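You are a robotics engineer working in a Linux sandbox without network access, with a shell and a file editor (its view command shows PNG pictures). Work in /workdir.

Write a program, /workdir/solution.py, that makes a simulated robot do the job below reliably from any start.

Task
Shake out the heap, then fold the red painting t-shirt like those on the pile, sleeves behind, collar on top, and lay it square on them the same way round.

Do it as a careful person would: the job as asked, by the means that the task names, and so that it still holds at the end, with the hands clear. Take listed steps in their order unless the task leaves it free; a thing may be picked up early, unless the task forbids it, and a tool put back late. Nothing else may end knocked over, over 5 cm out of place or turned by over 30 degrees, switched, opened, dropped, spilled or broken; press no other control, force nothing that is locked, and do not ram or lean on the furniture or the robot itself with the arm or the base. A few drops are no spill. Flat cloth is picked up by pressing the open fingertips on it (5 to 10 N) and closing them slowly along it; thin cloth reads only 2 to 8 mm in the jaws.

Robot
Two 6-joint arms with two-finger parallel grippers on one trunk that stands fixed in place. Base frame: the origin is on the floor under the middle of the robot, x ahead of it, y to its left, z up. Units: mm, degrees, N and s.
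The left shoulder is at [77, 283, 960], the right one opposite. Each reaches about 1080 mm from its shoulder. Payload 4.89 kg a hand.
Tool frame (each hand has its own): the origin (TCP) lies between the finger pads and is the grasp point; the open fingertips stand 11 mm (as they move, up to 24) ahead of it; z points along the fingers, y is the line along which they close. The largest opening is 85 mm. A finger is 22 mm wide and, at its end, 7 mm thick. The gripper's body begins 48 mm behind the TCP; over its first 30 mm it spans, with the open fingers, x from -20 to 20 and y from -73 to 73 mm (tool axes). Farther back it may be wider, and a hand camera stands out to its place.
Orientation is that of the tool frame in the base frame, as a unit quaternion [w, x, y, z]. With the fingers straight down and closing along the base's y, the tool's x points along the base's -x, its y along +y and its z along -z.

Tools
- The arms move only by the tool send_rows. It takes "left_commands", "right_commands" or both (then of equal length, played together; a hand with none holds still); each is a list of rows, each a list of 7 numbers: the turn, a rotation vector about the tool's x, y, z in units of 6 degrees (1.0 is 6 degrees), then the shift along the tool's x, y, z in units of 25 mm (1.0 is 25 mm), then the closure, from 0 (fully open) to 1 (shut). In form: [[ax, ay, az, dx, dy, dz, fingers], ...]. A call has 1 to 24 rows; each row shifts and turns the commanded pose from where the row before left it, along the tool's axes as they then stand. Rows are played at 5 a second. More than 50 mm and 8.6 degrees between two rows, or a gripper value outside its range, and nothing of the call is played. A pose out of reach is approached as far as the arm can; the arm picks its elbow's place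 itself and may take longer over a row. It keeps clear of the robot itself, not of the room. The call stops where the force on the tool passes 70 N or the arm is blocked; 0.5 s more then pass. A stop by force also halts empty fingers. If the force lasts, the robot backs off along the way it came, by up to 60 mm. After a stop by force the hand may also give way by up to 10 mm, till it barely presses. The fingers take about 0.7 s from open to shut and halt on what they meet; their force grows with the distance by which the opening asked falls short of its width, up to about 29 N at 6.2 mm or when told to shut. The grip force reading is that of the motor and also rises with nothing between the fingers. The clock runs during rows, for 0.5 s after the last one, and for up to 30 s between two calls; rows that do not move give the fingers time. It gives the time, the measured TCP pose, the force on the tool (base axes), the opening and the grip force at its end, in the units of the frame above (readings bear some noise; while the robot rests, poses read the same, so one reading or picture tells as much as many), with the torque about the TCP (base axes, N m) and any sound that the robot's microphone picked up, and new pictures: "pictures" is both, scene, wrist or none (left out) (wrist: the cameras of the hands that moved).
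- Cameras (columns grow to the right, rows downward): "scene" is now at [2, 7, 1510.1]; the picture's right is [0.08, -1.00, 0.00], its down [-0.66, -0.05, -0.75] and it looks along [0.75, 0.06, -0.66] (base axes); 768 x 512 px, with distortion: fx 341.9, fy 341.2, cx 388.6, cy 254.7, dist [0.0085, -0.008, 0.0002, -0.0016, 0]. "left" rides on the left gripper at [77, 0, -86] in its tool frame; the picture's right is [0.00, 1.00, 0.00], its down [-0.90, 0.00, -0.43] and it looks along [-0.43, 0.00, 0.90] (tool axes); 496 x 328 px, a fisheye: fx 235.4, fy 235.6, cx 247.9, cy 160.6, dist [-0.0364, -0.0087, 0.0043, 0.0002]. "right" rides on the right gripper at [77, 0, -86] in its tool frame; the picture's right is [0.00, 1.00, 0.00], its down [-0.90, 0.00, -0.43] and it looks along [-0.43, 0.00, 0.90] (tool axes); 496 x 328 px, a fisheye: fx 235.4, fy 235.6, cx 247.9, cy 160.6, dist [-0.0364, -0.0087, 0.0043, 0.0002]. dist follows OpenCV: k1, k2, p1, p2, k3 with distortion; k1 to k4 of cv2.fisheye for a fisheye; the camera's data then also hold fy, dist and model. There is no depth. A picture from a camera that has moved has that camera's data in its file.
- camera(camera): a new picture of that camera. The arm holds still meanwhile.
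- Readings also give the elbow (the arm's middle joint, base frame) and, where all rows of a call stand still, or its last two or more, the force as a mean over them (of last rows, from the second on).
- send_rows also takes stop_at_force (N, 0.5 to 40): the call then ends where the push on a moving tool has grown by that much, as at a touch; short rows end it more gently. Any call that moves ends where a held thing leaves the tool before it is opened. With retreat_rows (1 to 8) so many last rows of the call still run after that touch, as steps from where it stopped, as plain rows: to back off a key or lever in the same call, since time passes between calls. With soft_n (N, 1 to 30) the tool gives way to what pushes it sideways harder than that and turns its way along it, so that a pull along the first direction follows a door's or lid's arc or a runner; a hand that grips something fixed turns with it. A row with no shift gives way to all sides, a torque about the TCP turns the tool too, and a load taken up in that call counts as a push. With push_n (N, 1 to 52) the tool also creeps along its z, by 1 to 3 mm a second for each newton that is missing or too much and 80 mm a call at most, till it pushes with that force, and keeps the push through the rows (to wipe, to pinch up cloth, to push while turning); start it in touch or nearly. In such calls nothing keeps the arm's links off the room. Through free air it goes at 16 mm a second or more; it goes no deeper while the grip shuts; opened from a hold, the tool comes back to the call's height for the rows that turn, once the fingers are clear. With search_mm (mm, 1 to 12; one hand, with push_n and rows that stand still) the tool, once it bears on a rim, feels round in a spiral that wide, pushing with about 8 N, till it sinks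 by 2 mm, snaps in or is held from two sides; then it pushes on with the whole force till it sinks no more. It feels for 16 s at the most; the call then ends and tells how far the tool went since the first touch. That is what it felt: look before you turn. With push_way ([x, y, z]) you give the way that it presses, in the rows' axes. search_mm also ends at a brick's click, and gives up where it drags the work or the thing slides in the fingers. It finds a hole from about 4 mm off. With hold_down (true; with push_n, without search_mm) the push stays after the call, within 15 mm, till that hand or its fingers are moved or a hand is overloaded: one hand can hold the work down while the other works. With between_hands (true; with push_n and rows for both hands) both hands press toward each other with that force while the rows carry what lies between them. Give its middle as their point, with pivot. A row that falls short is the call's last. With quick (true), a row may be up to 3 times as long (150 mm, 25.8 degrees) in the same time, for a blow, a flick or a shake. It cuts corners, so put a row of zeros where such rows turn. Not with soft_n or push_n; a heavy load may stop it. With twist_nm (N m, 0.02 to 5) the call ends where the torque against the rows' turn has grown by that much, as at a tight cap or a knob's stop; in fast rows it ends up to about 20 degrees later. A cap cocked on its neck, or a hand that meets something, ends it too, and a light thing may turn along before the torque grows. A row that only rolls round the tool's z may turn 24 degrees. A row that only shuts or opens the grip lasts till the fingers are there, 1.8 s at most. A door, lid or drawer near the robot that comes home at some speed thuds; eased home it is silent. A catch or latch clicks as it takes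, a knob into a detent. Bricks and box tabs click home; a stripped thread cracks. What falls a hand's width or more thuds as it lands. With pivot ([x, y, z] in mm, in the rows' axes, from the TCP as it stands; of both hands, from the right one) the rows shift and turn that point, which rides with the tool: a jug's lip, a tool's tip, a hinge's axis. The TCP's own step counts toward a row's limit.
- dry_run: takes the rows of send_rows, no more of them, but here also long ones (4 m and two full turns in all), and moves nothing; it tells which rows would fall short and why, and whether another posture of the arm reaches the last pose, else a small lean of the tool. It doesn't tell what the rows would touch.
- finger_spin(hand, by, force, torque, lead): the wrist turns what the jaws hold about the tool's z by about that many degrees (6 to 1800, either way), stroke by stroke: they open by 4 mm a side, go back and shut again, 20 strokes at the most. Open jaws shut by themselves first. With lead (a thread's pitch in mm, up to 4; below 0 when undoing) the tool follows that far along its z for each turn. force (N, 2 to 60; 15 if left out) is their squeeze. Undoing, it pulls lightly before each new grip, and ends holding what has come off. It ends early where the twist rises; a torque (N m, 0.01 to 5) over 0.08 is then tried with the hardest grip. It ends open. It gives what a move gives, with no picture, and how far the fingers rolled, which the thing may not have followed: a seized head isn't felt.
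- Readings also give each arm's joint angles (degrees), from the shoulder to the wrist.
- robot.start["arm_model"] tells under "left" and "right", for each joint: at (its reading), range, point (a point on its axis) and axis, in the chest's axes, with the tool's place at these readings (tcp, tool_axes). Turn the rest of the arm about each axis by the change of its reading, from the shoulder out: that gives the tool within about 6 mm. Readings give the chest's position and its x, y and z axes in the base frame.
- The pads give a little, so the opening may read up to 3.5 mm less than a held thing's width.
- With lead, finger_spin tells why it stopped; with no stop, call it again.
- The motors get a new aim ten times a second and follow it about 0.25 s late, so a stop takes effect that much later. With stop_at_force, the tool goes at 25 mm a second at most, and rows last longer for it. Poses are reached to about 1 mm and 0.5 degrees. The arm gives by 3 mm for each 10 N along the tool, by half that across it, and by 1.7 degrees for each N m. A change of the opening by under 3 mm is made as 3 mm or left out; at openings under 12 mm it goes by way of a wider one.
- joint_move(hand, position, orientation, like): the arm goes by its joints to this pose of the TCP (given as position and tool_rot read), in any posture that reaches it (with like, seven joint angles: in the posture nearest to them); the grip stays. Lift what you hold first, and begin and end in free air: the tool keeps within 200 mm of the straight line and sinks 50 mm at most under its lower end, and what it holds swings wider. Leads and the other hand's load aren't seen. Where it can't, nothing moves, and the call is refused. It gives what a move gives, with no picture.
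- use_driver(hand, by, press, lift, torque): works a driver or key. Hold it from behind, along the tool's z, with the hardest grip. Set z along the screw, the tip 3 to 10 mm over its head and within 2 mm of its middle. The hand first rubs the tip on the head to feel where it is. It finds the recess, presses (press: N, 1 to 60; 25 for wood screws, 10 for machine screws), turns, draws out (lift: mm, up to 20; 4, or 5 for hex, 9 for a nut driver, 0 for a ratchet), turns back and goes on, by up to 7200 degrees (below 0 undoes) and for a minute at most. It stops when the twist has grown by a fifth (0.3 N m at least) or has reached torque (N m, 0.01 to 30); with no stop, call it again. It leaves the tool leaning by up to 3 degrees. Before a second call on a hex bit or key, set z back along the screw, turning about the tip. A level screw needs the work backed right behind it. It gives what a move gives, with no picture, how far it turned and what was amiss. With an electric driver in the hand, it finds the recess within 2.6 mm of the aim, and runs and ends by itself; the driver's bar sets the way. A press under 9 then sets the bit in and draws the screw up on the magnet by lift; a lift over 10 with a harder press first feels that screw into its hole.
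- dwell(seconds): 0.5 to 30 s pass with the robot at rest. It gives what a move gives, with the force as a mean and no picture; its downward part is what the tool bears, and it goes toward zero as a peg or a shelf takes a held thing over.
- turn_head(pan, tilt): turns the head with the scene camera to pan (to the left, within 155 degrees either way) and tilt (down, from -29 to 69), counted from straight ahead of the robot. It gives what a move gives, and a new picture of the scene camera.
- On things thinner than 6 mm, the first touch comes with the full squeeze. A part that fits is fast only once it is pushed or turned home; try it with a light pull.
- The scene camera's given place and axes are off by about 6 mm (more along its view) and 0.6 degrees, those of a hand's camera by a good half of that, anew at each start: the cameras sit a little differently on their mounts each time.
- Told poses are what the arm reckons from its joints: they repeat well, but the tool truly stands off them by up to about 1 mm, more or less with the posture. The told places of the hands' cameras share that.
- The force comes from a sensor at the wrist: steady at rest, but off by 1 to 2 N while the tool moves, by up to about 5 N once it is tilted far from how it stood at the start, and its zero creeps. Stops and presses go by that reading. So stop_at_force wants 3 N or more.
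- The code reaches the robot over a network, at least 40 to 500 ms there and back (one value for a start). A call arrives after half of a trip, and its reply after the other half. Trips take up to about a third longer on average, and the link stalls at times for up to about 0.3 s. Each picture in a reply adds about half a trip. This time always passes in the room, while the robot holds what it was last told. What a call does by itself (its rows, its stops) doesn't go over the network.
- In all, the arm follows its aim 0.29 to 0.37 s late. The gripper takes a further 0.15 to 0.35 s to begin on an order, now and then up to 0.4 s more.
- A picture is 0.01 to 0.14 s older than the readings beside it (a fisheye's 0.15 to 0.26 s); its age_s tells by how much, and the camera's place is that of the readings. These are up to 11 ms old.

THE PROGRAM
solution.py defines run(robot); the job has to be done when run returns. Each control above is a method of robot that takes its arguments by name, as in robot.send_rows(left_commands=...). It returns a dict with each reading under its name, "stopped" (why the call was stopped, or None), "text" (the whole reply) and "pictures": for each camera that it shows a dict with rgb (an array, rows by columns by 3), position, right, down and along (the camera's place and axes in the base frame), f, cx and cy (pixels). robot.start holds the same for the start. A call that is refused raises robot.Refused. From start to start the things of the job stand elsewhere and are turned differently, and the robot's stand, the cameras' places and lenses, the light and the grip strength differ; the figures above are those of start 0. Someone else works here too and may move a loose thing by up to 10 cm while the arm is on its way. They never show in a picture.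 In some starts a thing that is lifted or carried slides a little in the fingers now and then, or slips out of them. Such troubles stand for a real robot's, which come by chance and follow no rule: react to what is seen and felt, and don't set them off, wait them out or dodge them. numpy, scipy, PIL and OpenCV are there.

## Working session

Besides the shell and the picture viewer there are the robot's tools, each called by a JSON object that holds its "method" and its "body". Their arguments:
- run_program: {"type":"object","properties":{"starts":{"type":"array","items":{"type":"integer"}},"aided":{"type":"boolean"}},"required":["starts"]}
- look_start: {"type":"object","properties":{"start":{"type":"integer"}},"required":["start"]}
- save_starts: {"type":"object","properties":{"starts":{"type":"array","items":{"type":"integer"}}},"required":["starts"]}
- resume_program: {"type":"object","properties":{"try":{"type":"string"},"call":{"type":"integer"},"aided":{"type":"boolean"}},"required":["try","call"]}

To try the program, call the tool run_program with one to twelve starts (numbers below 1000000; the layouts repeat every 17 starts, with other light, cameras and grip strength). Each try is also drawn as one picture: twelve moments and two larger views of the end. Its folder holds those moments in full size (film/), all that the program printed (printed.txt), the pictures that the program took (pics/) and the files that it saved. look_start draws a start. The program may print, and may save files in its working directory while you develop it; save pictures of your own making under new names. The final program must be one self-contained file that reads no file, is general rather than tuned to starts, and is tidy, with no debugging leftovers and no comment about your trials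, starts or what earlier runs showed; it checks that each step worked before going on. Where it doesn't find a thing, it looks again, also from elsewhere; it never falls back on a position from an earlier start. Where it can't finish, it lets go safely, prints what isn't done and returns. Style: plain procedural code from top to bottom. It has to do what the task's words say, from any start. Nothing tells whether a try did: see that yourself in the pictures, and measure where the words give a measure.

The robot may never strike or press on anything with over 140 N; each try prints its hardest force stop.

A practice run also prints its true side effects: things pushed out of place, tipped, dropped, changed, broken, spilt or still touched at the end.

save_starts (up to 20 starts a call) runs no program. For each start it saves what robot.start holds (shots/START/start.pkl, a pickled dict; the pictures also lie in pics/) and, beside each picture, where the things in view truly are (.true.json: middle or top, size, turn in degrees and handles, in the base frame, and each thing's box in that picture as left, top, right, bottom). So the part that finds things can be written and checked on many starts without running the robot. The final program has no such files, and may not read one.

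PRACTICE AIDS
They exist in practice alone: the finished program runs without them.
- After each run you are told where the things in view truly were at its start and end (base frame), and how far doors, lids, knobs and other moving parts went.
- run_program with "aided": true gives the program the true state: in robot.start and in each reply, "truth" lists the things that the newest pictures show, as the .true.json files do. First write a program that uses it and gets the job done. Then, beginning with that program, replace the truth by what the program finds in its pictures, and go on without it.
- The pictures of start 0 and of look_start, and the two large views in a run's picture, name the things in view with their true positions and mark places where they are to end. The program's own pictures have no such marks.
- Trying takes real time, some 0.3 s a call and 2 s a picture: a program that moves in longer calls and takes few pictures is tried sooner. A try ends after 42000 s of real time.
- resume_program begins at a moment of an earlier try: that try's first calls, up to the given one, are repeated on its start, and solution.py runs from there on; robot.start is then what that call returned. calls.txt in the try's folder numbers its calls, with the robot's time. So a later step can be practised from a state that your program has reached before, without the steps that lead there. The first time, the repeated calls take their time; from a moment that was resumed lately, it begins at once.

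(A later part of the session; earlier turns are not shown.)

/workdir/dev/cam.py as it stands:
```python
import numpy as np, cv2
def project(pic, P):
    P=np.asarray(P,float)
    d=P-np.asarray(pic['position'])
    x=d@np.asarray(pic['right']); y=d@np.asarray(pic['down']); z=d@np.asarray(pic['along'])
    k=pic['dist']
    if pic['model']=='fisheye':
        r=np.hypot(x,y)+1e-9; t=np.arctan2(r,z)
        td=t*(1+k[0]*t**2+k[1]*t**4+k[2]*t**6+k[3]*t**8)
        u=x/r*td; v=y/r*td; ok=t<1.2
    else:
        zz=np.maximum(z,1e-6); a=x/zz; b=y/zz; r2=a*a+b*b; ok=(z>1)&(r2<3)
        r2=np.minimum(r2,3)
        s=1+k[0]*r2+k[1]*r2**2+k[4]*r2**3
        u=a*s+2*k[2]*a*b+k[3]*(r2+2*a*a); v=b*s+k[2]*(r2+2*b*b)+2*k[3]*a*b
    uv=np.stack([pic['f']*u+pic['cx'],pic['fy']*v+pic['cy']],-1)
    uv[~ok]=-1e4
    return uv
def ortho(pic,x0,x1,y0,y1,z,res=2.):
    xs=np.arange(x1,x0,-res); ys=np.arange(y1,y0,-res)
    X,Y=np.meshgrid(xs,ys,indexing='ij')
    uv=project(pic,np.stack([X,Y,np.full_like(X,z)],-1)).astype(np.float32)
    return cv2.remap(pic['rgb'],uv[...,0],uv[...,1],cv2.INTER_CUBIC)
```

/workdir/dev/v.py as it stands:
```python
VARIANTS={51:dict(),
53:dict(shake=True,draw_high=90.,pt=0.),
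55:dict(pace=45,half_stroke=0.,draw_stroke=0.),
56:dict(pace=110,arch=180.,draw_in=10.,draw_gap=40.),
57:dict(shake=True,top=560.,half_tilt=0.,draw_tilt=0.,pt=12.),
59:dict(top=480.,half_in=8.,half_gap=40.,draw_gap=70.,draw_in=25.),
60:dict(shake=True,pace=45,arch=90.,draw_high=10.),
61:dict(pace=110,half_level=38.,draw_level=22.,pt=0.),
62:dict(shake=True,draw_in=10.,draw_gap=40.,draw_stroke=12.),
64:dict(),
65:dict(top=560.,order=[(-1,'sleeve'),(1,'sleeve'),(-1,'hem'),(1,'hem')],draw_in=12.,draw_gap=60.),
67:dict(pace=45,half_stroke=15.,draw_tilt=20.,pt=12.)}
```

{"method": "run_program", "body": {"starts": [51,53,55,56,57,59,60,61,62,64,65,67], "aided": true}}

```text
start 51: the program ran to its end; ended at 238 s after 68 calls; force stops 0; side effects: ts pile was pushed out of place; picture: runs/011_start51/film.png
truly, at the start (base frame, mm): red painting t-shirt middle [788.0, 73.0, 775.0], its own corners (two of the hem, then the upper outer ends) [[729.0, 46.0, 741.0], [778.0, 96.0, 741.0], [894.0, 68.0, 741.0], [814.0, 36.0, 741.0]], the middle of its top edge [805.0, 52.0, 816.0], 17% lying open
truly, at the end (base frame, mm): red painting t-shirt middle [648.0, 630.0, 796.0], its own corners (two of the hem, then the upper outer ends) [[687.0, 692.0, 812.0], [726.0, 519.0, 742.0], [651.0, 548.0, 791.0], [634.0, 691.0, 794.0]], the middle of its top edge [746.0, 656.0, 789.0], 25% lying open; folded painting t-shirt middle [592.0, 630.0, 771.0], turned -86.0 degrees; folded painting t-shirt middle [656.0, 642.0, 750.0], turned -80.0 degrees
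final off -1 -9 turn -4 size 199 x 212 fill 0.92
final off -1 -9 turn -4 size 197 x 206 fill 0.93

start 53: the program ran to its end; ended at 190 s after 61 calls; force stops 0; side effects: none; picture: runs/011_start53/film.png
truly, at the start (base frame, mm): red painting t-shirt middle [631.0, -91.0, 775.0], its own corners (two of the hem, then the upper outer ends) [[568.0, -75.0, 741.0], [637.0, -67.0, 741.0], [709.0, -163.0, 741.0], [627.0, -137.0, 741.0]], the middle of its top edge [630.0, -118.0, 816.0], 17% lying open
truly, at the end (base frame, mm): red painting t-shirt middle [893.0, 423.0, 794.0], its own corners (two of the hem, then the upper outer ends) [[1014.0, 408.0, 793.0], [938.0, 319.0, 791.0], [860.0, 389.0, 790.0], [912.0, 470.0, 796.0]], the middle of its top edge [990.0, 366.0, 779.0], 27% lying open; folded painting t-shirt middle [877.0, 443.0, 771.0], turned -131.0 degrees; folded painting t-shirt middle [910.0, 418.0, 750.0], turned -127.0 degrees
final off 3 -4 turn -2 size 219 x 197 fill 0.94
final off 3 -4 turn -2 size 220 x 195 fill 0.95

start 55: the program ran to its end; ended at 232 s after 73 calls; force stops 0; side effects: none; picture: runs/011_start55/film.png
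truly, at the start (base frame, mm): red painting t-shirt middle [557.0, 77.0, 775.0], its own corners (two of the hem, then the upper outer ends) [[492.0, 71.0, 741.0], [555.0, 101.0, 741.0], [655.0, 34.0, 741.0], [568.0, 32.0, 741.0]], the middle of its top edge [566.0, 51.0, 816.0], 17% lying open
truly, at the end (base frame, mm): red painting t-shirt middle [366.0, 612.0, 798.0], its own corners (two of the hem, then the upper outer ends) [[428.0, 688.0, 795.0], [425.0, 522.0, 787.0], [435.0, 586.0, 790.0], [375.0, 642.0, 786.0]], the middle of its top edge [498.0, 633.0, 783.0], 28% lying open; folded painting t-shirt middle [405.0, 602.0, 771.0], turned -89.0 degrees; folded painting t-shirt middle [412.0, 601.0, 750.0], turned -91.0 degrees
final off -16 7 turn 6 size 236 x 222 fill 0.89
final off -16 7 turn 6 size 235 x 222 fill 0.89

start 56: the program ran to its end; ended at 183 s after 61 calls; force stops 0; side effects: ts pile was pushed out of place; ts shirt is still touched; picture: runs/011_start56/film.png
truly, at the start (base frame, mm): red painting t-shirt middle [626.0, -24.0, 775.0], its own corners (two of the hem, then the upper outer ends) [[574.0, -63.0, 741.0], [612.0, -4.0, 741.0], [731.0, -7.0, 741.0], [660.0, -55.0, 741.0]], the middle of its top edge [647.0, -41.0, 816.0], 17% lying open; thumb nut middle [795.0, 235.0, 1413.0], turned 90.0 degrees; folded painting t-shirt middle [474.0, 560.0, 771.0], turned -64.0 degrees
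truly, at the end (base frame, mm): red painting t-shirt middle [810.0, 71.0, 757.0], its own corners (two of the hem, then the upper outer ends) [[894.0, 102.0, 763.0], [906.0, 34.0, 743.0], [820.0, 20.0, 749.0], [761.0, 126.0, 768.0]], the middle of its top edge [922.0, 71.0, 742.0], 22% lying open; folded painting t-shirt middle [547.0, 72.0, 750.0], turned -97.0 degrees; folded painting t-shirt middle [537.0, 76.0, 771.0], turned -94.0 degrees
draw <run_path>.Trouble: the fingers did not catch the cloth

start 57: the program ran to its end; ended at 193 s after 62 calls; force stops 0; side effects: none; picture: runs/011_start57/film.png
truly, at the start (base frame, mm): red painting t-shirt middle [572.0, -311.0, 775.0], its own corners (two of the hem, then the upper outer ends) [[523.0, -268.0, 741.0], [588.0, -292.0, 741.0], [611.0, -410.0, 741.0], [548.0, -350.0, 741.0]], the middle of its top edge [560.0, -335.0, 816.0], 17% lying open
truly, at the end (base frame, mm): red painting t-shirt middle [743.0, 159.0, 793.0], its own corners (two of the hem, then the upper outer ends) [[860.0, 169.0, 795.0], [763.0, 18.0, 794.0], [745.0, 114.0, 787.0], [776.0, 190.0, 791.0]], the middle of its top edge [844.0, 103.0, 784.0], 29% lying open; folded painting t-shirt middle [728.0, 166.0, 771.0], turned -119.0 degrees; folded painting t-shirt middle [755.0, 155.0, 750.0], turned -122.0 degrees
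final off 1 1 turn -1 size 226 x 218 fill 0.93
final off 1 1 turn -1 size 227 x 215 fill 0.94

start 59: the program ran to its end; ended at 181 s after 54 calls; force stops 0; side effects: ts shirt is still touched; picture: runs/011_start59/film.png
truly, at the start (base frame, mm): red painting t-shirt middle [625.0, 115.0, 775.0], its own corners (two of the hem, then the upper outer ends) [[580.0, 69.0, 741.0], [608.0, 132.0, 741.0], [727.0, 147.0, 741.0], [663.0, 89.0, 741.0]], the middle of its top edge [649.0, 101.0, 816.0], 17% lying open; folded painting t-shirt middle [401.0, 710.0, 771.0], turned -84.0 degrees
truly, at the end (base frame, mm): red painting t-shirt middle [657.0, 268.0, 750.0], its own corners (two of the hem, then the upper outer ends) [[886.0, 352.0, 742.0], [878.0, 208.0, 769.0], [526.0, 223.0, 749.0], [609.0, 370.0, 741.0]], the middle of its top edge [440.0, 263.0, 742.0], 54% lying open; folded painting t-shirt middle [401.0, 710.0, 771.0], turned -84.0 degrees; folded painting t-shirt middle [414.0, 719.0, 750.0], turned -87.0 degrees
half <run_path>.Trouble: the fingers did not catch the cloth

start 60: the program ran to its end; ended at 201 s after 61 calls; force stops 0; side effects: none; picture: runs/011_start60/film.png
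truly, at the start (base frame, mm): red painting t-shirt middle [638.0, -222.0, 775.0], its own corners (two of the hem, then the upper outer ends) [[575.0, -235.0, 741.0], [633.0, -198.0, 741.0], [740.0, -252.0, 741.0], [655.0, -264.0, 741.0]], the middle of its top edge [650.0, -246.0, 816.0], 17% lying open; thumb nut middle [795.0, 35.0, 1413.0], turned 90.0 degrees; folded painting t-shirt middle [435.0, 280.0, 771.0], turned -108.0 degrees
truly, at the end (base frame, mm): red painting t-shirt middle [459.0, 257.0, 792.0], its own corners (two of the hem, then the upper outer ends) [[586.0, 233.0, 767.0], [557.0, 170.0, 762.0], [450.0, 214.0, 805.0], [509.0, 309.0, 790.0]], the middle of its top edge [551.0, 222.0, 780.0], 26% lying open; folded painting t-shirt middle [434.0, 290.0, 771.0], turned -116.0 degrees; folded painting t-shirt middle [461.0, 271.0, 750.0], turned -109.0 degrees
final off 11 -11 turn -5 size 215 x 191 fill 0.93
final off 11 -11 turn -5 size 214 x 189 fill 0.93

start 61: the program ran to its end; ended at 206 s after 64 calls; force stops 0; side effects: none; picture: runs/011_start61/film.png
truly, at the start (base frame, mm): red painting t-shirt middle [777.0, 92.0, 775.0], its own corners (two of the hem, then the upper outer ends) [[714.0, 78.0, 741.0], [772.0, 116.0, 741.0], [880.0, 65.0, 741.0], [795.0, 50.0, 741.0]], the middle of its top edge [790.0, 68.0, 816.0], 17% lying open; folded painting t-shirt middle [642.0, 563.0, 771.0], turned -108.0 degrees; folded painting t-shirt middle [652.0, 564.0, 750.0], turned -111.0 degrees
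truly, at the end (base frame, mm): red painting t-shirt middle [627.0, 572.0, 793.0], its own corners (two of the hem, then the upper outer ends) [[743.0, 666.0, 741.0], [639.0, 468.0, 802.0], [661.0, 506.0, 787.0], [616.0, 636.0, 801.0]], the middle of its top edge [735.0, 550.0, 770.0], 28% lying open; folded painting t-shirt middle [604.0, 583.0, 771.0], turned -111.0 degrees; folded painting t-shirt middle [621.0, 572.0, 750.0], turned -111.0 degrees
final off -8 3 turn -0 size 215 x 216 fill 0.96
final off -8 3 turn -0 size 217 x 214 fill 0.95

start 62: the program ran to its end; ended at 197 s after 63 calls; force stops 0; side effects: ts pile was pushed out of place; ts shirt is still touched; picture: runs/011_start62/film.png
truly, at the start (base frame, mm): red painting t-shirt middle [704.0, 278.0, 775.0], its own corners (two of the hem, then the upper outer ends) [[653.0, 238.0, 741.0], [689.0, 297.0, 741.0], [808.0, 296.0, 741.0], [738.0, 247.0, 741.0]], the middle of its top edge [725.0, 261.0, 816.0], 17% lying open
truly, at the end (base frame, mm): red painting t-shirt middle [508.0, 360.0, 796.0], its own corners (two of the hem, then the upper outer ends) [[621.0, 415.0, 787.0], [572.0, 314.0, 791.0], [499.0, 268.0, 821.0], [506.0, 426.0, 791.0]], the middle of its top edge [624.0, 350.0, 775.0], 27% lying open; folded painting t-shirt middle [474.0, 369.0, 771.0], turned -102.0 degrees; folded painting t-shirt middle [508.0, 355.0, 750.0], turned -103.0 degrees
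draw <run_path>.Trouble: an arm fell short

start 64: the program ran to its end; ended at 221 s after 68 calls; force stops 0; side effects: ts pile was pushed out of place; ts shirt is still touched; picture: runs/011_start64/film.png
truly, at the start (base frame, mm): red painting t-shirt middle [818.0, 285.0, 775.0], its own corners (two of the hem, then the upper outer ends) [[761.0, 254.0, 741.0], [806.0, 307.0, 741.0], [924.0, 287.0, 741.0], [846.0, 249.0, 741.0]], the middle of its top edge [836.0, 265.0, 816.0], 17% lying open
truly, at the end (base frame, mm): red painting t-shirt middle [608.0, 449.0, 795.0], its own corners (two of the hem, then the upper outer ends) [[711.0, 536.0, 766.0], [619.0, 278.0, 751.0], [577.0, 368.0, 793.0], [638.0, 520.0, 797.0]], the middle of its top edge [729.0, 423.0, 787.0], 31% lying open; folded painting t-shirt middle [606.0, 440.0, 771.0], turned -119.0 degrees; folded painting t-shirt middle [621.0, 438.0, 750.0], turned -120.0 degrees
laid <run_path>.Trouble: a move was stopped: stopped in row 2 (left hand): the arm was blocked (arm near the other arm); the commanded pose is now the measured one

start 65: the program ran to its end; ended at 210 s after 61 calls; force stops 0; side effects: none; picture: runs/011_start65/film.png
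truly, at the start (base frame, mm): red painting t-shirt middle [534.0, -17.0, 775.0], its own corners (two of the hem, then the upper outer ends) [[478.0, -50.0, 741.0], [521.0, 4.0, 741.0], [640.0, -12.0, 741.0], [563.0, -52.0, 741.0]], the middle of its top edge [552.0, -37.0, 816.0], 17% lying open
truly, at the end (base frame, mm): red painting t-shirt middle [412.0, 516.0, 794.0], its own corners (two of the hem, then the upper outer ends) [[531.0, 564.0, 802.0], [543.0, 434.0, 798.0], [378.0, 422.0, 798.0], [378.0, 586.0, 798.0]], the middle of its top edge [517.0, 546.0, 791.0], 28% lying open; folded painting t-shirt middle [416.0, 514.0, 771.0], turned -82.0 degrees; folded painting t-shirt middle [428.0, 519.0, 750.0], turned -84.0 degrees
final off 6 -1 turn -1 size 221 x 203 fill 0.95
final off 6 -1 turn -1 size 220 x 200 fill 0.96

start 67: the program ran to its end; ended at 233 s after 63 calls; force stops 0; side effects: ts pile was pushed out of place; picture: runs/011_start67/film.png
truly, at the start (base frame, mm): red painting t-shirt middle [534.0, 96.0, 775.0], its own corners (two of the hem, then the upper outer ends) [[469.0, 87.0, 741.0], [530.0, 120.0, 741.0], [634.0, 61.0, 741.0], [548.0, 53.0, 741.0]], the middle of its top edge [544.0, 71.0, 816.0], 17% lying open
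truly, at the end (base frame, mm): red painting t-shirt middle [457.0, 295.0, 794.0], its own corners (two of the hem, then the upper outer ends) [[560.0, 282.0, 803.0], [546.0, 214.0, 790.0], [423.0, 251.0, 791.0], [473.0, 373.0, 791.0]], the middle of its top edge [571.0, 272.0, 802.0], 28% lying open; folded painting t-shirt middle [461.0, 280.0, 771.0], turned -108.0 degrees; folded painting t-shirt middle [469.0, 278.0, 750.0], turned -110.0 degrees
laid <run_path>.Trouble: a move was stopped: stopped in row 5 (left hand): the arm was blocked (arm near the other arm); the commanded pose is now the measured one
```

```bash
cd /workdir/dev; cp c_steps.py c_steps_011.py; cp a_base.py a_base_011.py; cp b_see.py b_see_011.py; python3 ov.py b=-120,420,100,900 011 4 480 58 laid.0:left; cd ../runs; for s in 51 53 55 56 57 59 60 61 62 64 65 67; do echo -n "$s: "; ls 011_start$s | grep pkl | sed 's/k0*//;s/.pkl//' | tr '\n' ' '; echo; done
```

```text
51: 2_start 5_start 6_heap 7_heap 12_rope 13_rope 17_diag 18_diag 22_sleeves 23_sleeves 26_flat 28_flat 29_flat 32_flat 34_flat 35_sleeveR 38_sleeveR 39_hemR 42_hemR 43_sleeveL 46_sleeveL 47_hemL 50_hemL 51_half 55_half 56_fetch 57_fetch 58_fetch 59_draw 62_draw 63_laid 64_fin 66_return 67_return 68_fin 
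53: 2_start 5_start 6_heap 7_heap 12_rope 13_rope 17_diag 18_diag 22_sleeves 23_sleeves 26_flat 28_flat 29_sleeveR 32_sleeveR 33_hemR 36_hemR 37_sleeveL 40_sleeveL 41_hemL 44_hemL 45_half 48_half 49_fetch 50_fetch 51_fetch 52_draw 55_draw 56_laid 57_fin 59_return 60_return 61_fin 
55: 2_start 5_start 6_heap 7_heap 12_rope 13_rope 17_diag 18_diag 22_sleeves 23_sleeves 26_flat 28_flat 29_flat 32_flat 34_flat 35_sleeveR 38_sleeveR 39_hemR 42_hemR 43_sleeveL 46_sleeveL 47_hemL 50_hemL 51_half 54_half 58_half 59_fetch 60_fetch 61_fetch 62_draw 65_draw 66_laid 67_fin 69_return 70_return 71_return 72_return 73_fin 
56: 2_start 5_start 6_heap 7_heap 12_rope 13_rope 17_diag 18_diag 22_sleeves 23_sleeves 26_flat 28_flat 29_sleeveR 32_sleeveR 33_hemR 36_hemR 37_sleeveL 40_sleeveL 41_hemL 44_hemL 45_half 48_half 49_fetch 50_fetch 51_fetch 52_draw 55_draw 58_draw 61_fail 
57: 2_start 5_start 6_heap 7_heap 12_rope 13_rope 17_diag 18_diag 22_sleeves 23_sleeves 27_flat 29_flat 30_sleeveR 33_sleeveR 34_hemR 37_hemR 38_sleeveL 41_sleeveL 42_hemL 45_hemL 46_half 49_half 50_fetch 51_fetch 52_fetch 53_draw 56_draw 57_laid 58_fin 60_return 61_return 62_fin 
59: 2_start 5_start 6_heap 7_heap 12_rope 13_rope 17_diag 18_diag 22_sleeves 23_sleeves 26_flat 28_flat 29_sleeveR 32_sleeveR 33_hemR 36_hemR 37_sleeveL 40_sleeveL 41_hemL 44_hemL 45_half 48_half 51_half 54_fail 
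60: 2_start 5_start 6_heap 7_heap 12_rope 13_rope 17_diag 18_diag 22_sleeves 23_sleeves 26_flat 28_flat 29_sleeveR 32_sleeveR 33_hemR 36_hemR 37_sleeveL 40_sleeveL 41_hemL 44_hemL 45_half 48_half 49_fetch 50_fetch 51_fetch 52_draw 55_draw 56_laid 57_fin 59_return 60_return 61_fin 
61: 2_start 5_start 6_heap 7_heap 12_rope 13_rope 17_diag 18_diag 22_sleeves 23_sleeves 26_flat 28_flat 29_sleeveR 32_sleeveR 33_hemR 36_hemR 37_sleeveL 40_sleeveL 41_hemL 44_hemL 45_half 48_half 51_half 52_fetch 53_fetch 54_fetch 55_draw 58_draw 59_laid 60_fin 62_return 63_return 64_fin 
62: 2_start 5_start 6_heap 7_heap 12_rope 13_rope 16_rope 20_diag 21_diag 24_diag 28_sleeves 29_sleeves 32_flat 34_flat 35_sleeveR 38_sleeveR 39_hemR 42_hemR 43_sleeveL 46_sleeveL 47_hemL 50_hemL 51_half 54_half 55_fetch 57_fetch 58_fetch 59_draw 62_draw 63_fail 
64: 2_start 5_start 6_heap 7_heap 12_rope 13_rope 17_diag 18_diag 22_sleeves 23_sleeves 27_flat 29_flat 30_flat 34_flat 36_flat 37_sleeveR 40_sleeveR 41_hemR 44_hemR 45_sleeveL 48_sleeveL 49_hemL 52_hemL 53_half 58_half 59_fetch 60_fetch 61_fetch 62_draw 66_draw 67_laid 68_fail 
65: 2_start 5_start 6_heap 7_heap 12_rope 13_rope 17_diag 18_diag 22_sleeves 23_sleeves 26_flat 28_flat 29_sleeveR 32_sleeveR 33_sleeveL 36_sleeveL 37_hemR 40_hemR 41_hemL 44_hemL 45_half 48_half 49_fetch 50_fetch 51_fetch 52_draw 55_draw 56_laid 57_fin 59_return 60_return 61_fin 
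67: 2_start 5_start 6_heap 7_heap 12_rope 13_rope 16_rope 20_diag 21_diag 25_sleeves 26_sleeves 29_flat 31_flat 32_sleeveR 35_sleeveR 36_hemR 39_hemR 40_sleeveL 43_sleeveL 44_hemL 47_hemL 48_half 51_half 52_fetch 53_fetch 54_fetch 56_fetch 57_fetch 58_draw 61_draw 62_laid 63_fail 
```

View /workdir/runs/011_start65/film.png

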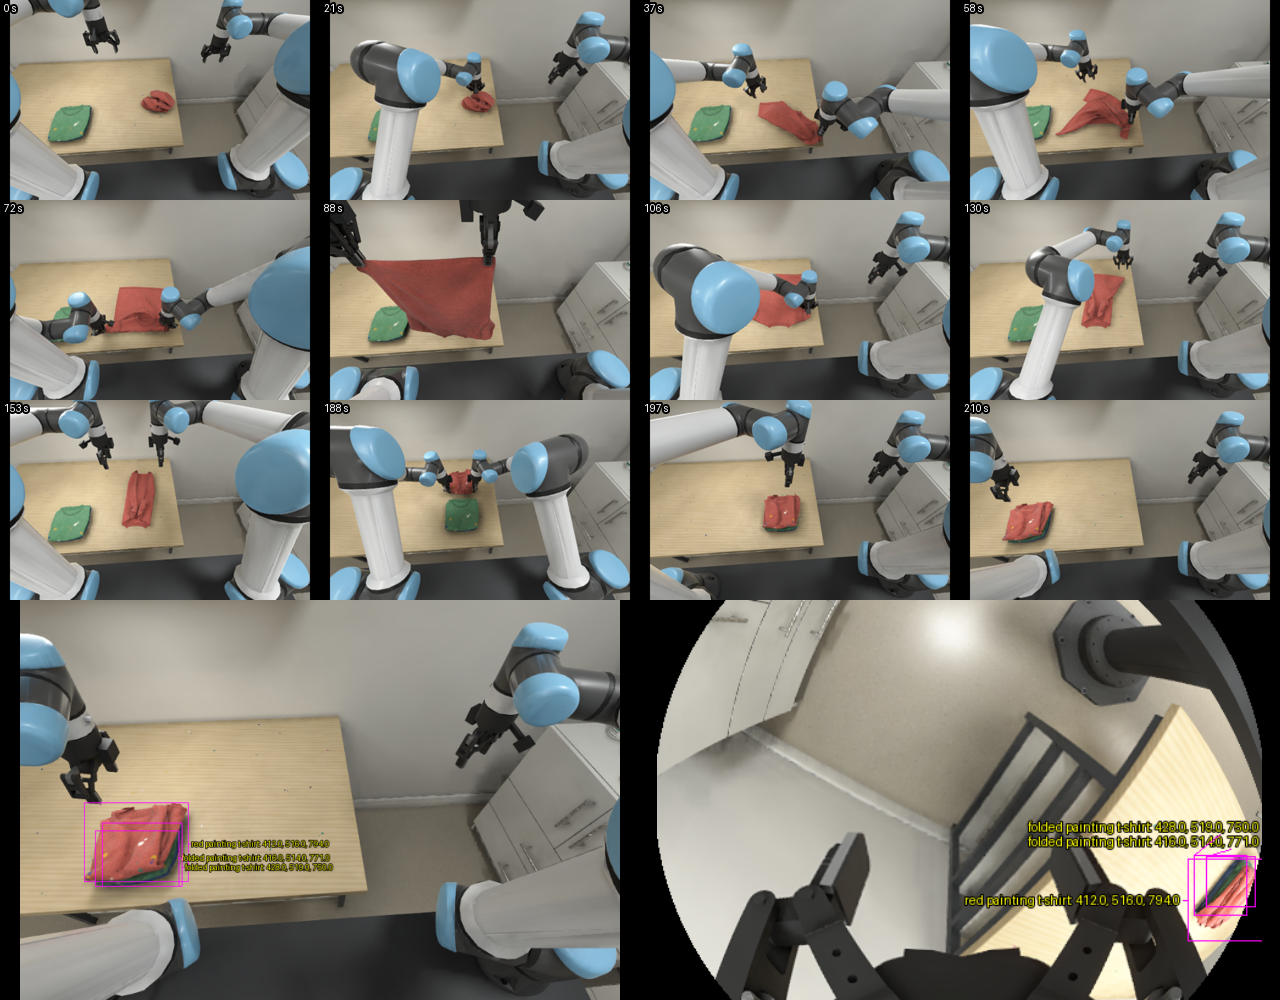

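```bash
cd /workdir/dev; wc -l a_base.py b_see.py c_steps.py z_dev.py v.py; cat a_base.py
```

```text
  294 a_base.py
  224 b_see.py
  572 c_steps.py
   50 z_dev.py
   12 v.py
 1152 total
"""Shake out the red t-shirt, fold it like those on the pile and lay it on them.

Plans are made in the table's frame: the origin is the near right corner of its
top, x runs to the wall, y to the left and z up. Millimetres and degrees.
"""
import cv2
import numpy as np
from scipy.spatial.transform import Rotation, Slerp

HANDS = ('left', 'right')
SIDE = {'left': 1, 'right': -1}
UP = np.array([0.0, 0.0, 1.0])
USUAL_TABLE_HEIGHT = 740.0      # first guess; the top is then felt with a finger
SHELF = (455.0, -15.0, 612.0)   # the arms keep out of the room beyond, left of and above this
CELL = 2.0                      # size of a cell in views from above
GRID_X = np.arange(-130.0, 800.0, CELL)
GRID_Y = np.arange(-160.0, 1300.0, CELL)

S = {}                          # the robot, its newest readings, the table's frame


class Trouble(Exception):
    """A step did not work."""


# ---------------------------------------------------------------- geometry

def way(angle):
    return np.array([np.cos(np.radians(angle)), np.sin(np.radians(angle)), 0.0])


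def heading(vector):
    return float(np.degrees(np.arctan2(vector[1], vector[0])))


def wrap(angle):
    return (angle + 180.0) % 360.0 - 180.0


def length(vector):
    return float(np.linalg.norm(vector))


def unit(vector):
    return vector / (length(vector) + 1e-9)


def at(point, z):
    return np.array([point[0], point[1], z], float)


def down(yaw):
    """Fingers straight down, closing along yaw + 90, the camera facing along yaw."""
    return Rotation.from_euler('yz', [180.0, yaw], degrees=True)


def lean(toward, angle):
    """The turn that swings downward fingers toward a heading."""
    return Rotation.from_rotvec(way(toward - 90.0) * np.radians(angle))


def spin(angle):
    return Rotation.from_euler('z', angle, degrees=True)


def set_frame(angle, origin, depth):
    S.update(turn=spin(-angle), origin=np.array(origin, float), wall=depth)
    S['base'] = {hand: in_frame([60.0, 420.0 * SIDE[hand], 960.0]) for hand in HANDS}


def in_frame(point):
    return S['turn'].apply(np.asarray(point, float) - S['origin'])


# ---------------------------------------------------------------- the arms

def pose(hand):
    w, x, y, z = S['now'][hand + '_tool_rot']
    return in_frame(S['now'][hand + '_position']), S['turn'] * Rotation.from_quat([x, y, z, w])


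def split(rot):
    """An orientation as a lean from upright and a yaw."""
    fingers = rot.apply([0, 0, 1])
    tilt = lean(heading(fingers), np.degrees(np.arccos(np.clip(-fingers[2], -1.0, 1.0))))
    return tilt, heading((tilt.inv() * rot).apply([0, 1, 0])) - 90.0


def yaw_of(hand):
    return split(pose(hand)[1])[1]


def easy_yaw(hand, point):
    """The yaw at which the wrist is in the middle of its range."""
    return bearing(hand, point) + SIDE[hand] * np.degrees(np.arcsin(134.0 / max(distance(hand, point), 200.0)))


def bearing(hand, point):
    return heading(point - S['base'][hand])


def distance(hand, point):
    return length((point - S['base'][hand])[:2])


def finger_length(gap):
    """How far the fingertips stand ahead of the TCP at this opening."""
    return 11.0 + 0.935 * (np.sqrt(57.15 ** 2 - (gap / 2 - 4.9) ** 2) - 43.0)


def arm_balls(hand, point, rot):
    """Balls (x, y, z, radius) that hold the arm in this pose; None if it is out of reach."""
    base, axes = S['base'][hand], rot.as_matrix()
    wrist = point - 242.0 * axes[:, 2] - base
    out = np.hypot(wrist[0], wrist[1])
    if out < 150.0:
        return None
    ahead = way(heading(wrist) + SIDE[hand] * np.degrees(np.arcsin(134.0 / out)))
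    across = np.array([-ahead[1], ahead[0], 0.0])
    knuckle = wrist - 100.0 * unit(np.cross(axes[:, 2], across))
    r, z = knuckle @ ahead, knuckle[2]
    bend = (r * r + z * z - 425.0 ** 2 - 392.0 ** 2) / (2 * 425.0 * 392.0)
    if bend > np.cos(np.radians(20.0)):
        return None
    rise = np.arctan2(r, z) - np.arctan2(392.0 * np.sqrt(max(1 - bend ** 2, 0.0)), 425.0 + 392.0 * bend)
    elbow = 425.0 * (ahead * np.sin(rise) + UP * np.cos(rise))
    end = ahead * r + UP * z
    tool = point - base
    balls = [(elbow, 70), (elbow - SIDE[hand] * 138.0 * across, 75), (elbow * 0.67 + end * 0.33, 50),
             (elbow * 0.33 + end * 0.67, 50), (end, 65), (knuckle, 65), (wrist, 68),
             (tool - 165.0 * axes[:, 2], 45), (tool - 90.0 * axes[:, 2], 55), (tool + axes @ [77, 0, -100], 35)]
    return np.array([[*(base + centre), radius] for centre, radius in balls])


def lean_to_reach(hand, point, rot):
    for angle in range(0, 75, 3):
        if arm_balls(hand, point, lean(bearing(hand, point), angle) * rot) is not None:
            return angle
    raise Trouble('a place is out of reach of the %s arm' % hand)


def kept_clear(hand, point, rot):
    """The nearest place to this one at which the arm stays off the robot, the shelf and the wall."""
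    wrist = point - rot.apply([0, 0, 242.0])
    point = point + way(bearing(hand, wrist)) * max((282.0 if point[2] < 100.0 else 250.0) - distance(hand, wrist), 0.0)
    for _ in range(40):
        balls = arm_balls(hand, point, rot)
        if balls is None:
            break
        inside = balls[:, :3] - SHELF
        room = np.linalg.norm(np.minimum(inside, 0.0), axis=1) - balls[:, 3]
        worst = np.argmin(room)
        if np.max(balls[:, 0] + balls[:, 3]) > S['wall'] - 10.0:
            point = point - [8.0, 0.0, 0.0]
        elif room[worst] < 8.0:
            point = point - ([8.0, 0.0, 0.0] if inside[worst, 0] < inside[worst, 2] else [0.0, 0.0, 8.0])
        else:
            break
    return point


def handy_yaw(hand, point, closing):
    """Of the yaws that close along this heading, the one that suits the wrist best."""
    middle = easy_yaw(hand, point)
    now = middle + wrap(yaw_of(hand) - middle)
    yaws = [middle + wrap(closing + side - middle) for side in (90.0, -90.0)]
    return min(yaws, key=lambda yaw: abs(yaw - now) + 0.3 * abs(yaw - middle) + 999 * (abs(yaw - middle) > 120))


def call(control, **arguments):
    try:
        reply = getattr(S['robot'], control)(**arguments)
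    except S['robot'].Refused as refusal:
        raise Trouble('the robot refused a move: %s' % refusal)
    S['now'].update(reply)
    dev_reply(control, arguments, reply)  #dev
    return reply


def between(hand, first, second, count):
    """Evenly spaced poses after the first up to the second; the wrist turns within its range."""
    (tilt, yaw), (last_tilt, last_yaw) = split(first[1]), split(second[1])
    easy, last_easy = easy_yaw(hand, first[0]), easy_yaw(hand, second[0])
    turn = wrap(last_yaw - last_easy) - wrap(yaw - easy) + wrap(last_easy - easy)
    tilts = Slerp([0, 1], Rotation.concatenate([tilt, last_tilt]))
    return [(first[0] + (second[0] - first[0]) * t, tilts(t) * down(yaw + turn * t), second[2])
            for t in np.arange(1, count + 1) / count]


def rows_needed(hand, first, second, step, turn):
    third = between(hand, first, second, 3)[0][1]
    return int(np.ceil(max(length(second[0] - first[0]) / step,
                           3 * np.degrees((first[1].inv() * third).magnitude()) / turn, 1e-3)))


def commanded(hand):
    """The pose that the next rows start from; a pinch leaves it a little deeper than measured."""
    point, rot = pose(hand)
    return point + rot.apply([0, 0, S['pressed'][hand]]), rot, S['closure'][hand]


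def move(*legs, **options):
    """Play legs like dict(left=(point, rot, closure), right=..., step=mm a row, rows=at least).

    What a leg leaves out stays as it is. A tool leans outward where its arm would fall short.
    """
    hands = [hand for hand in HANDS if any(hand in leg for leg in legs)]
    paths = {hand: [commanded(hand)] for hand in hands}
    for leg in legs:
        goals = {}
        for hand in hands:
            given = tuple(leg.get(hand, ())) + (None,) * 3
            goals[hand] = tuple(old if new is None else new for old, new in zip(paths[hand][-1], given))
        step = leg.get('step', 45.0)
        turn = leg.get('turn', np.clip(step / 5.0, 8.0, 24.0))
        count = max([leg.get('rows', 1)] + [rows_needed(hand, paths[hand][-1], goals[hand], step, turn) for hand in hands])
        for hand in hands:
            paths[hand] += between(hand, paths[hand][-1], goals[hand], count)
    for hand, path in paths.items():
        need = np.array([lean_to_reach(hand, point, rot) for point, rot, _ in path[1:]])
        index = np.arange(len(need))
        need = np.max(need - 6 * abs(index[:, None] - index), axis=1)
        for i, (point, rot, closure) in enumerate(path[1:]):
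            rot = lean(bearing(hand, point), need[i]) * rot
            path[i + 1] = (kept_clear(hand, point, rot), rot, closure)
            dev_guard(hand, point, path[i + 1][0], need[i])  #dev
    return play(paths, **options)


def play(paths, pictures='none', **options):
    """Send the paths; the last 24 rows go in one call, so that a swing keeps its timing."""
    steps = {hand: path[:1] for hand, path in paths.items()}
    for i in range(1, len(next(iter(paths.values())))):
        count = max(rows_needed(hand, path[i - 1], path[i], 149.0, 25.3) for hand, path in paths.items())
        for hand, path in paths.items():
            steps[hand] += between(hand, path[i - 1], path[i], count)
    total = len(next(iter(steps.values())))
    first = 1
    for last in sorted(range(total, 1, -24)):
        rows = {}
        for hand in steps:
            poses = [commanded(hand)] + steps[hand][first:last]
            rows[hand + '_commands'] = [
                [*map(float, np.degrees((old[1].inv() * new[1]).as_rotvec()) / 6.0),
                 *map(float, old[1].inv().apply(new[0] - old[0]) / 25.0), float(new[2])]
                for old, new in zip(poses, poses[1:])]
            S['pressed'][hand], S['closure'][hand] = 0.0, poses[-1][2]
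        if any(length(row[:3]) > 1.42 or length(row[3:6]) > 1.99 for each in rows.values() for row in each):
            options['quick'] = True
        reply = call('send_rows', pictures=pictures if last == total else 'none', **rows, **options)
        if 'stop_at_force' in options:
            return reply
        if reply['stopped']:
            raise Trouble('a move was stopped: %s' % reply['stopped'])
        if any(length(pose(hand)[0] - steps[hand][last - 1][0]) > 20.0 for hand in steps):
            raise Trouble('an arm fell short')
        first = last
    return reply


def closure_for(gap):
    return 1.0 - gap / 85.0


def parked():
    """A place for the right hand beside the table, out of the left arm's way."""
    base = S['base']['right']
    y = min(base[1], -230.0)
    point = np.array([base[0] + np.sqrt(max(420.0 ** 2 - (y - base[1]) ** 2, 0.0)), y, 270.0])
    return point, down(bearing('right', point) + 30.0), 0.0


def looking(hand, point, height, tilt=12.0):
    """The pose in which the hand's camera is over this point, as far as the arm reaches upright."""
    rot = lean(90.0 * SIDE[hand], tilt) * down(-90.0 * SIDE[hand])
    place = at(point, height) - rot.apply([77, 0, -86])
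    outward = way(bearing(hand, place))
    place += outward * max(330.0 - distance(hand, place), 0.0)
    while arm_balls(hand, place, rot) is None and distance(hand, place) > 500.0:
        place -= outward * 10.0
    return place, rot, 0.0


def feel_height(point, guess):
    """The height of what lies at this point, felt with the shut left hand."""
    rot = down(-90.0)
    move(dict(left=(at(point, guess + 150.0), rot, 1.0), step=110), dict(left=(at(point, guess + 50.0),), step=40))
    reply = move(dict(left=(at(point, guess - 5.0),), step=5), stop_at_force=4.0)
    reply['stopped'] = True  #dev
    if not reply['stopped']:
        raise Trouble('felt nothing under the hand')
    return pose('left')[0][2] - finger_length(0.0)
```

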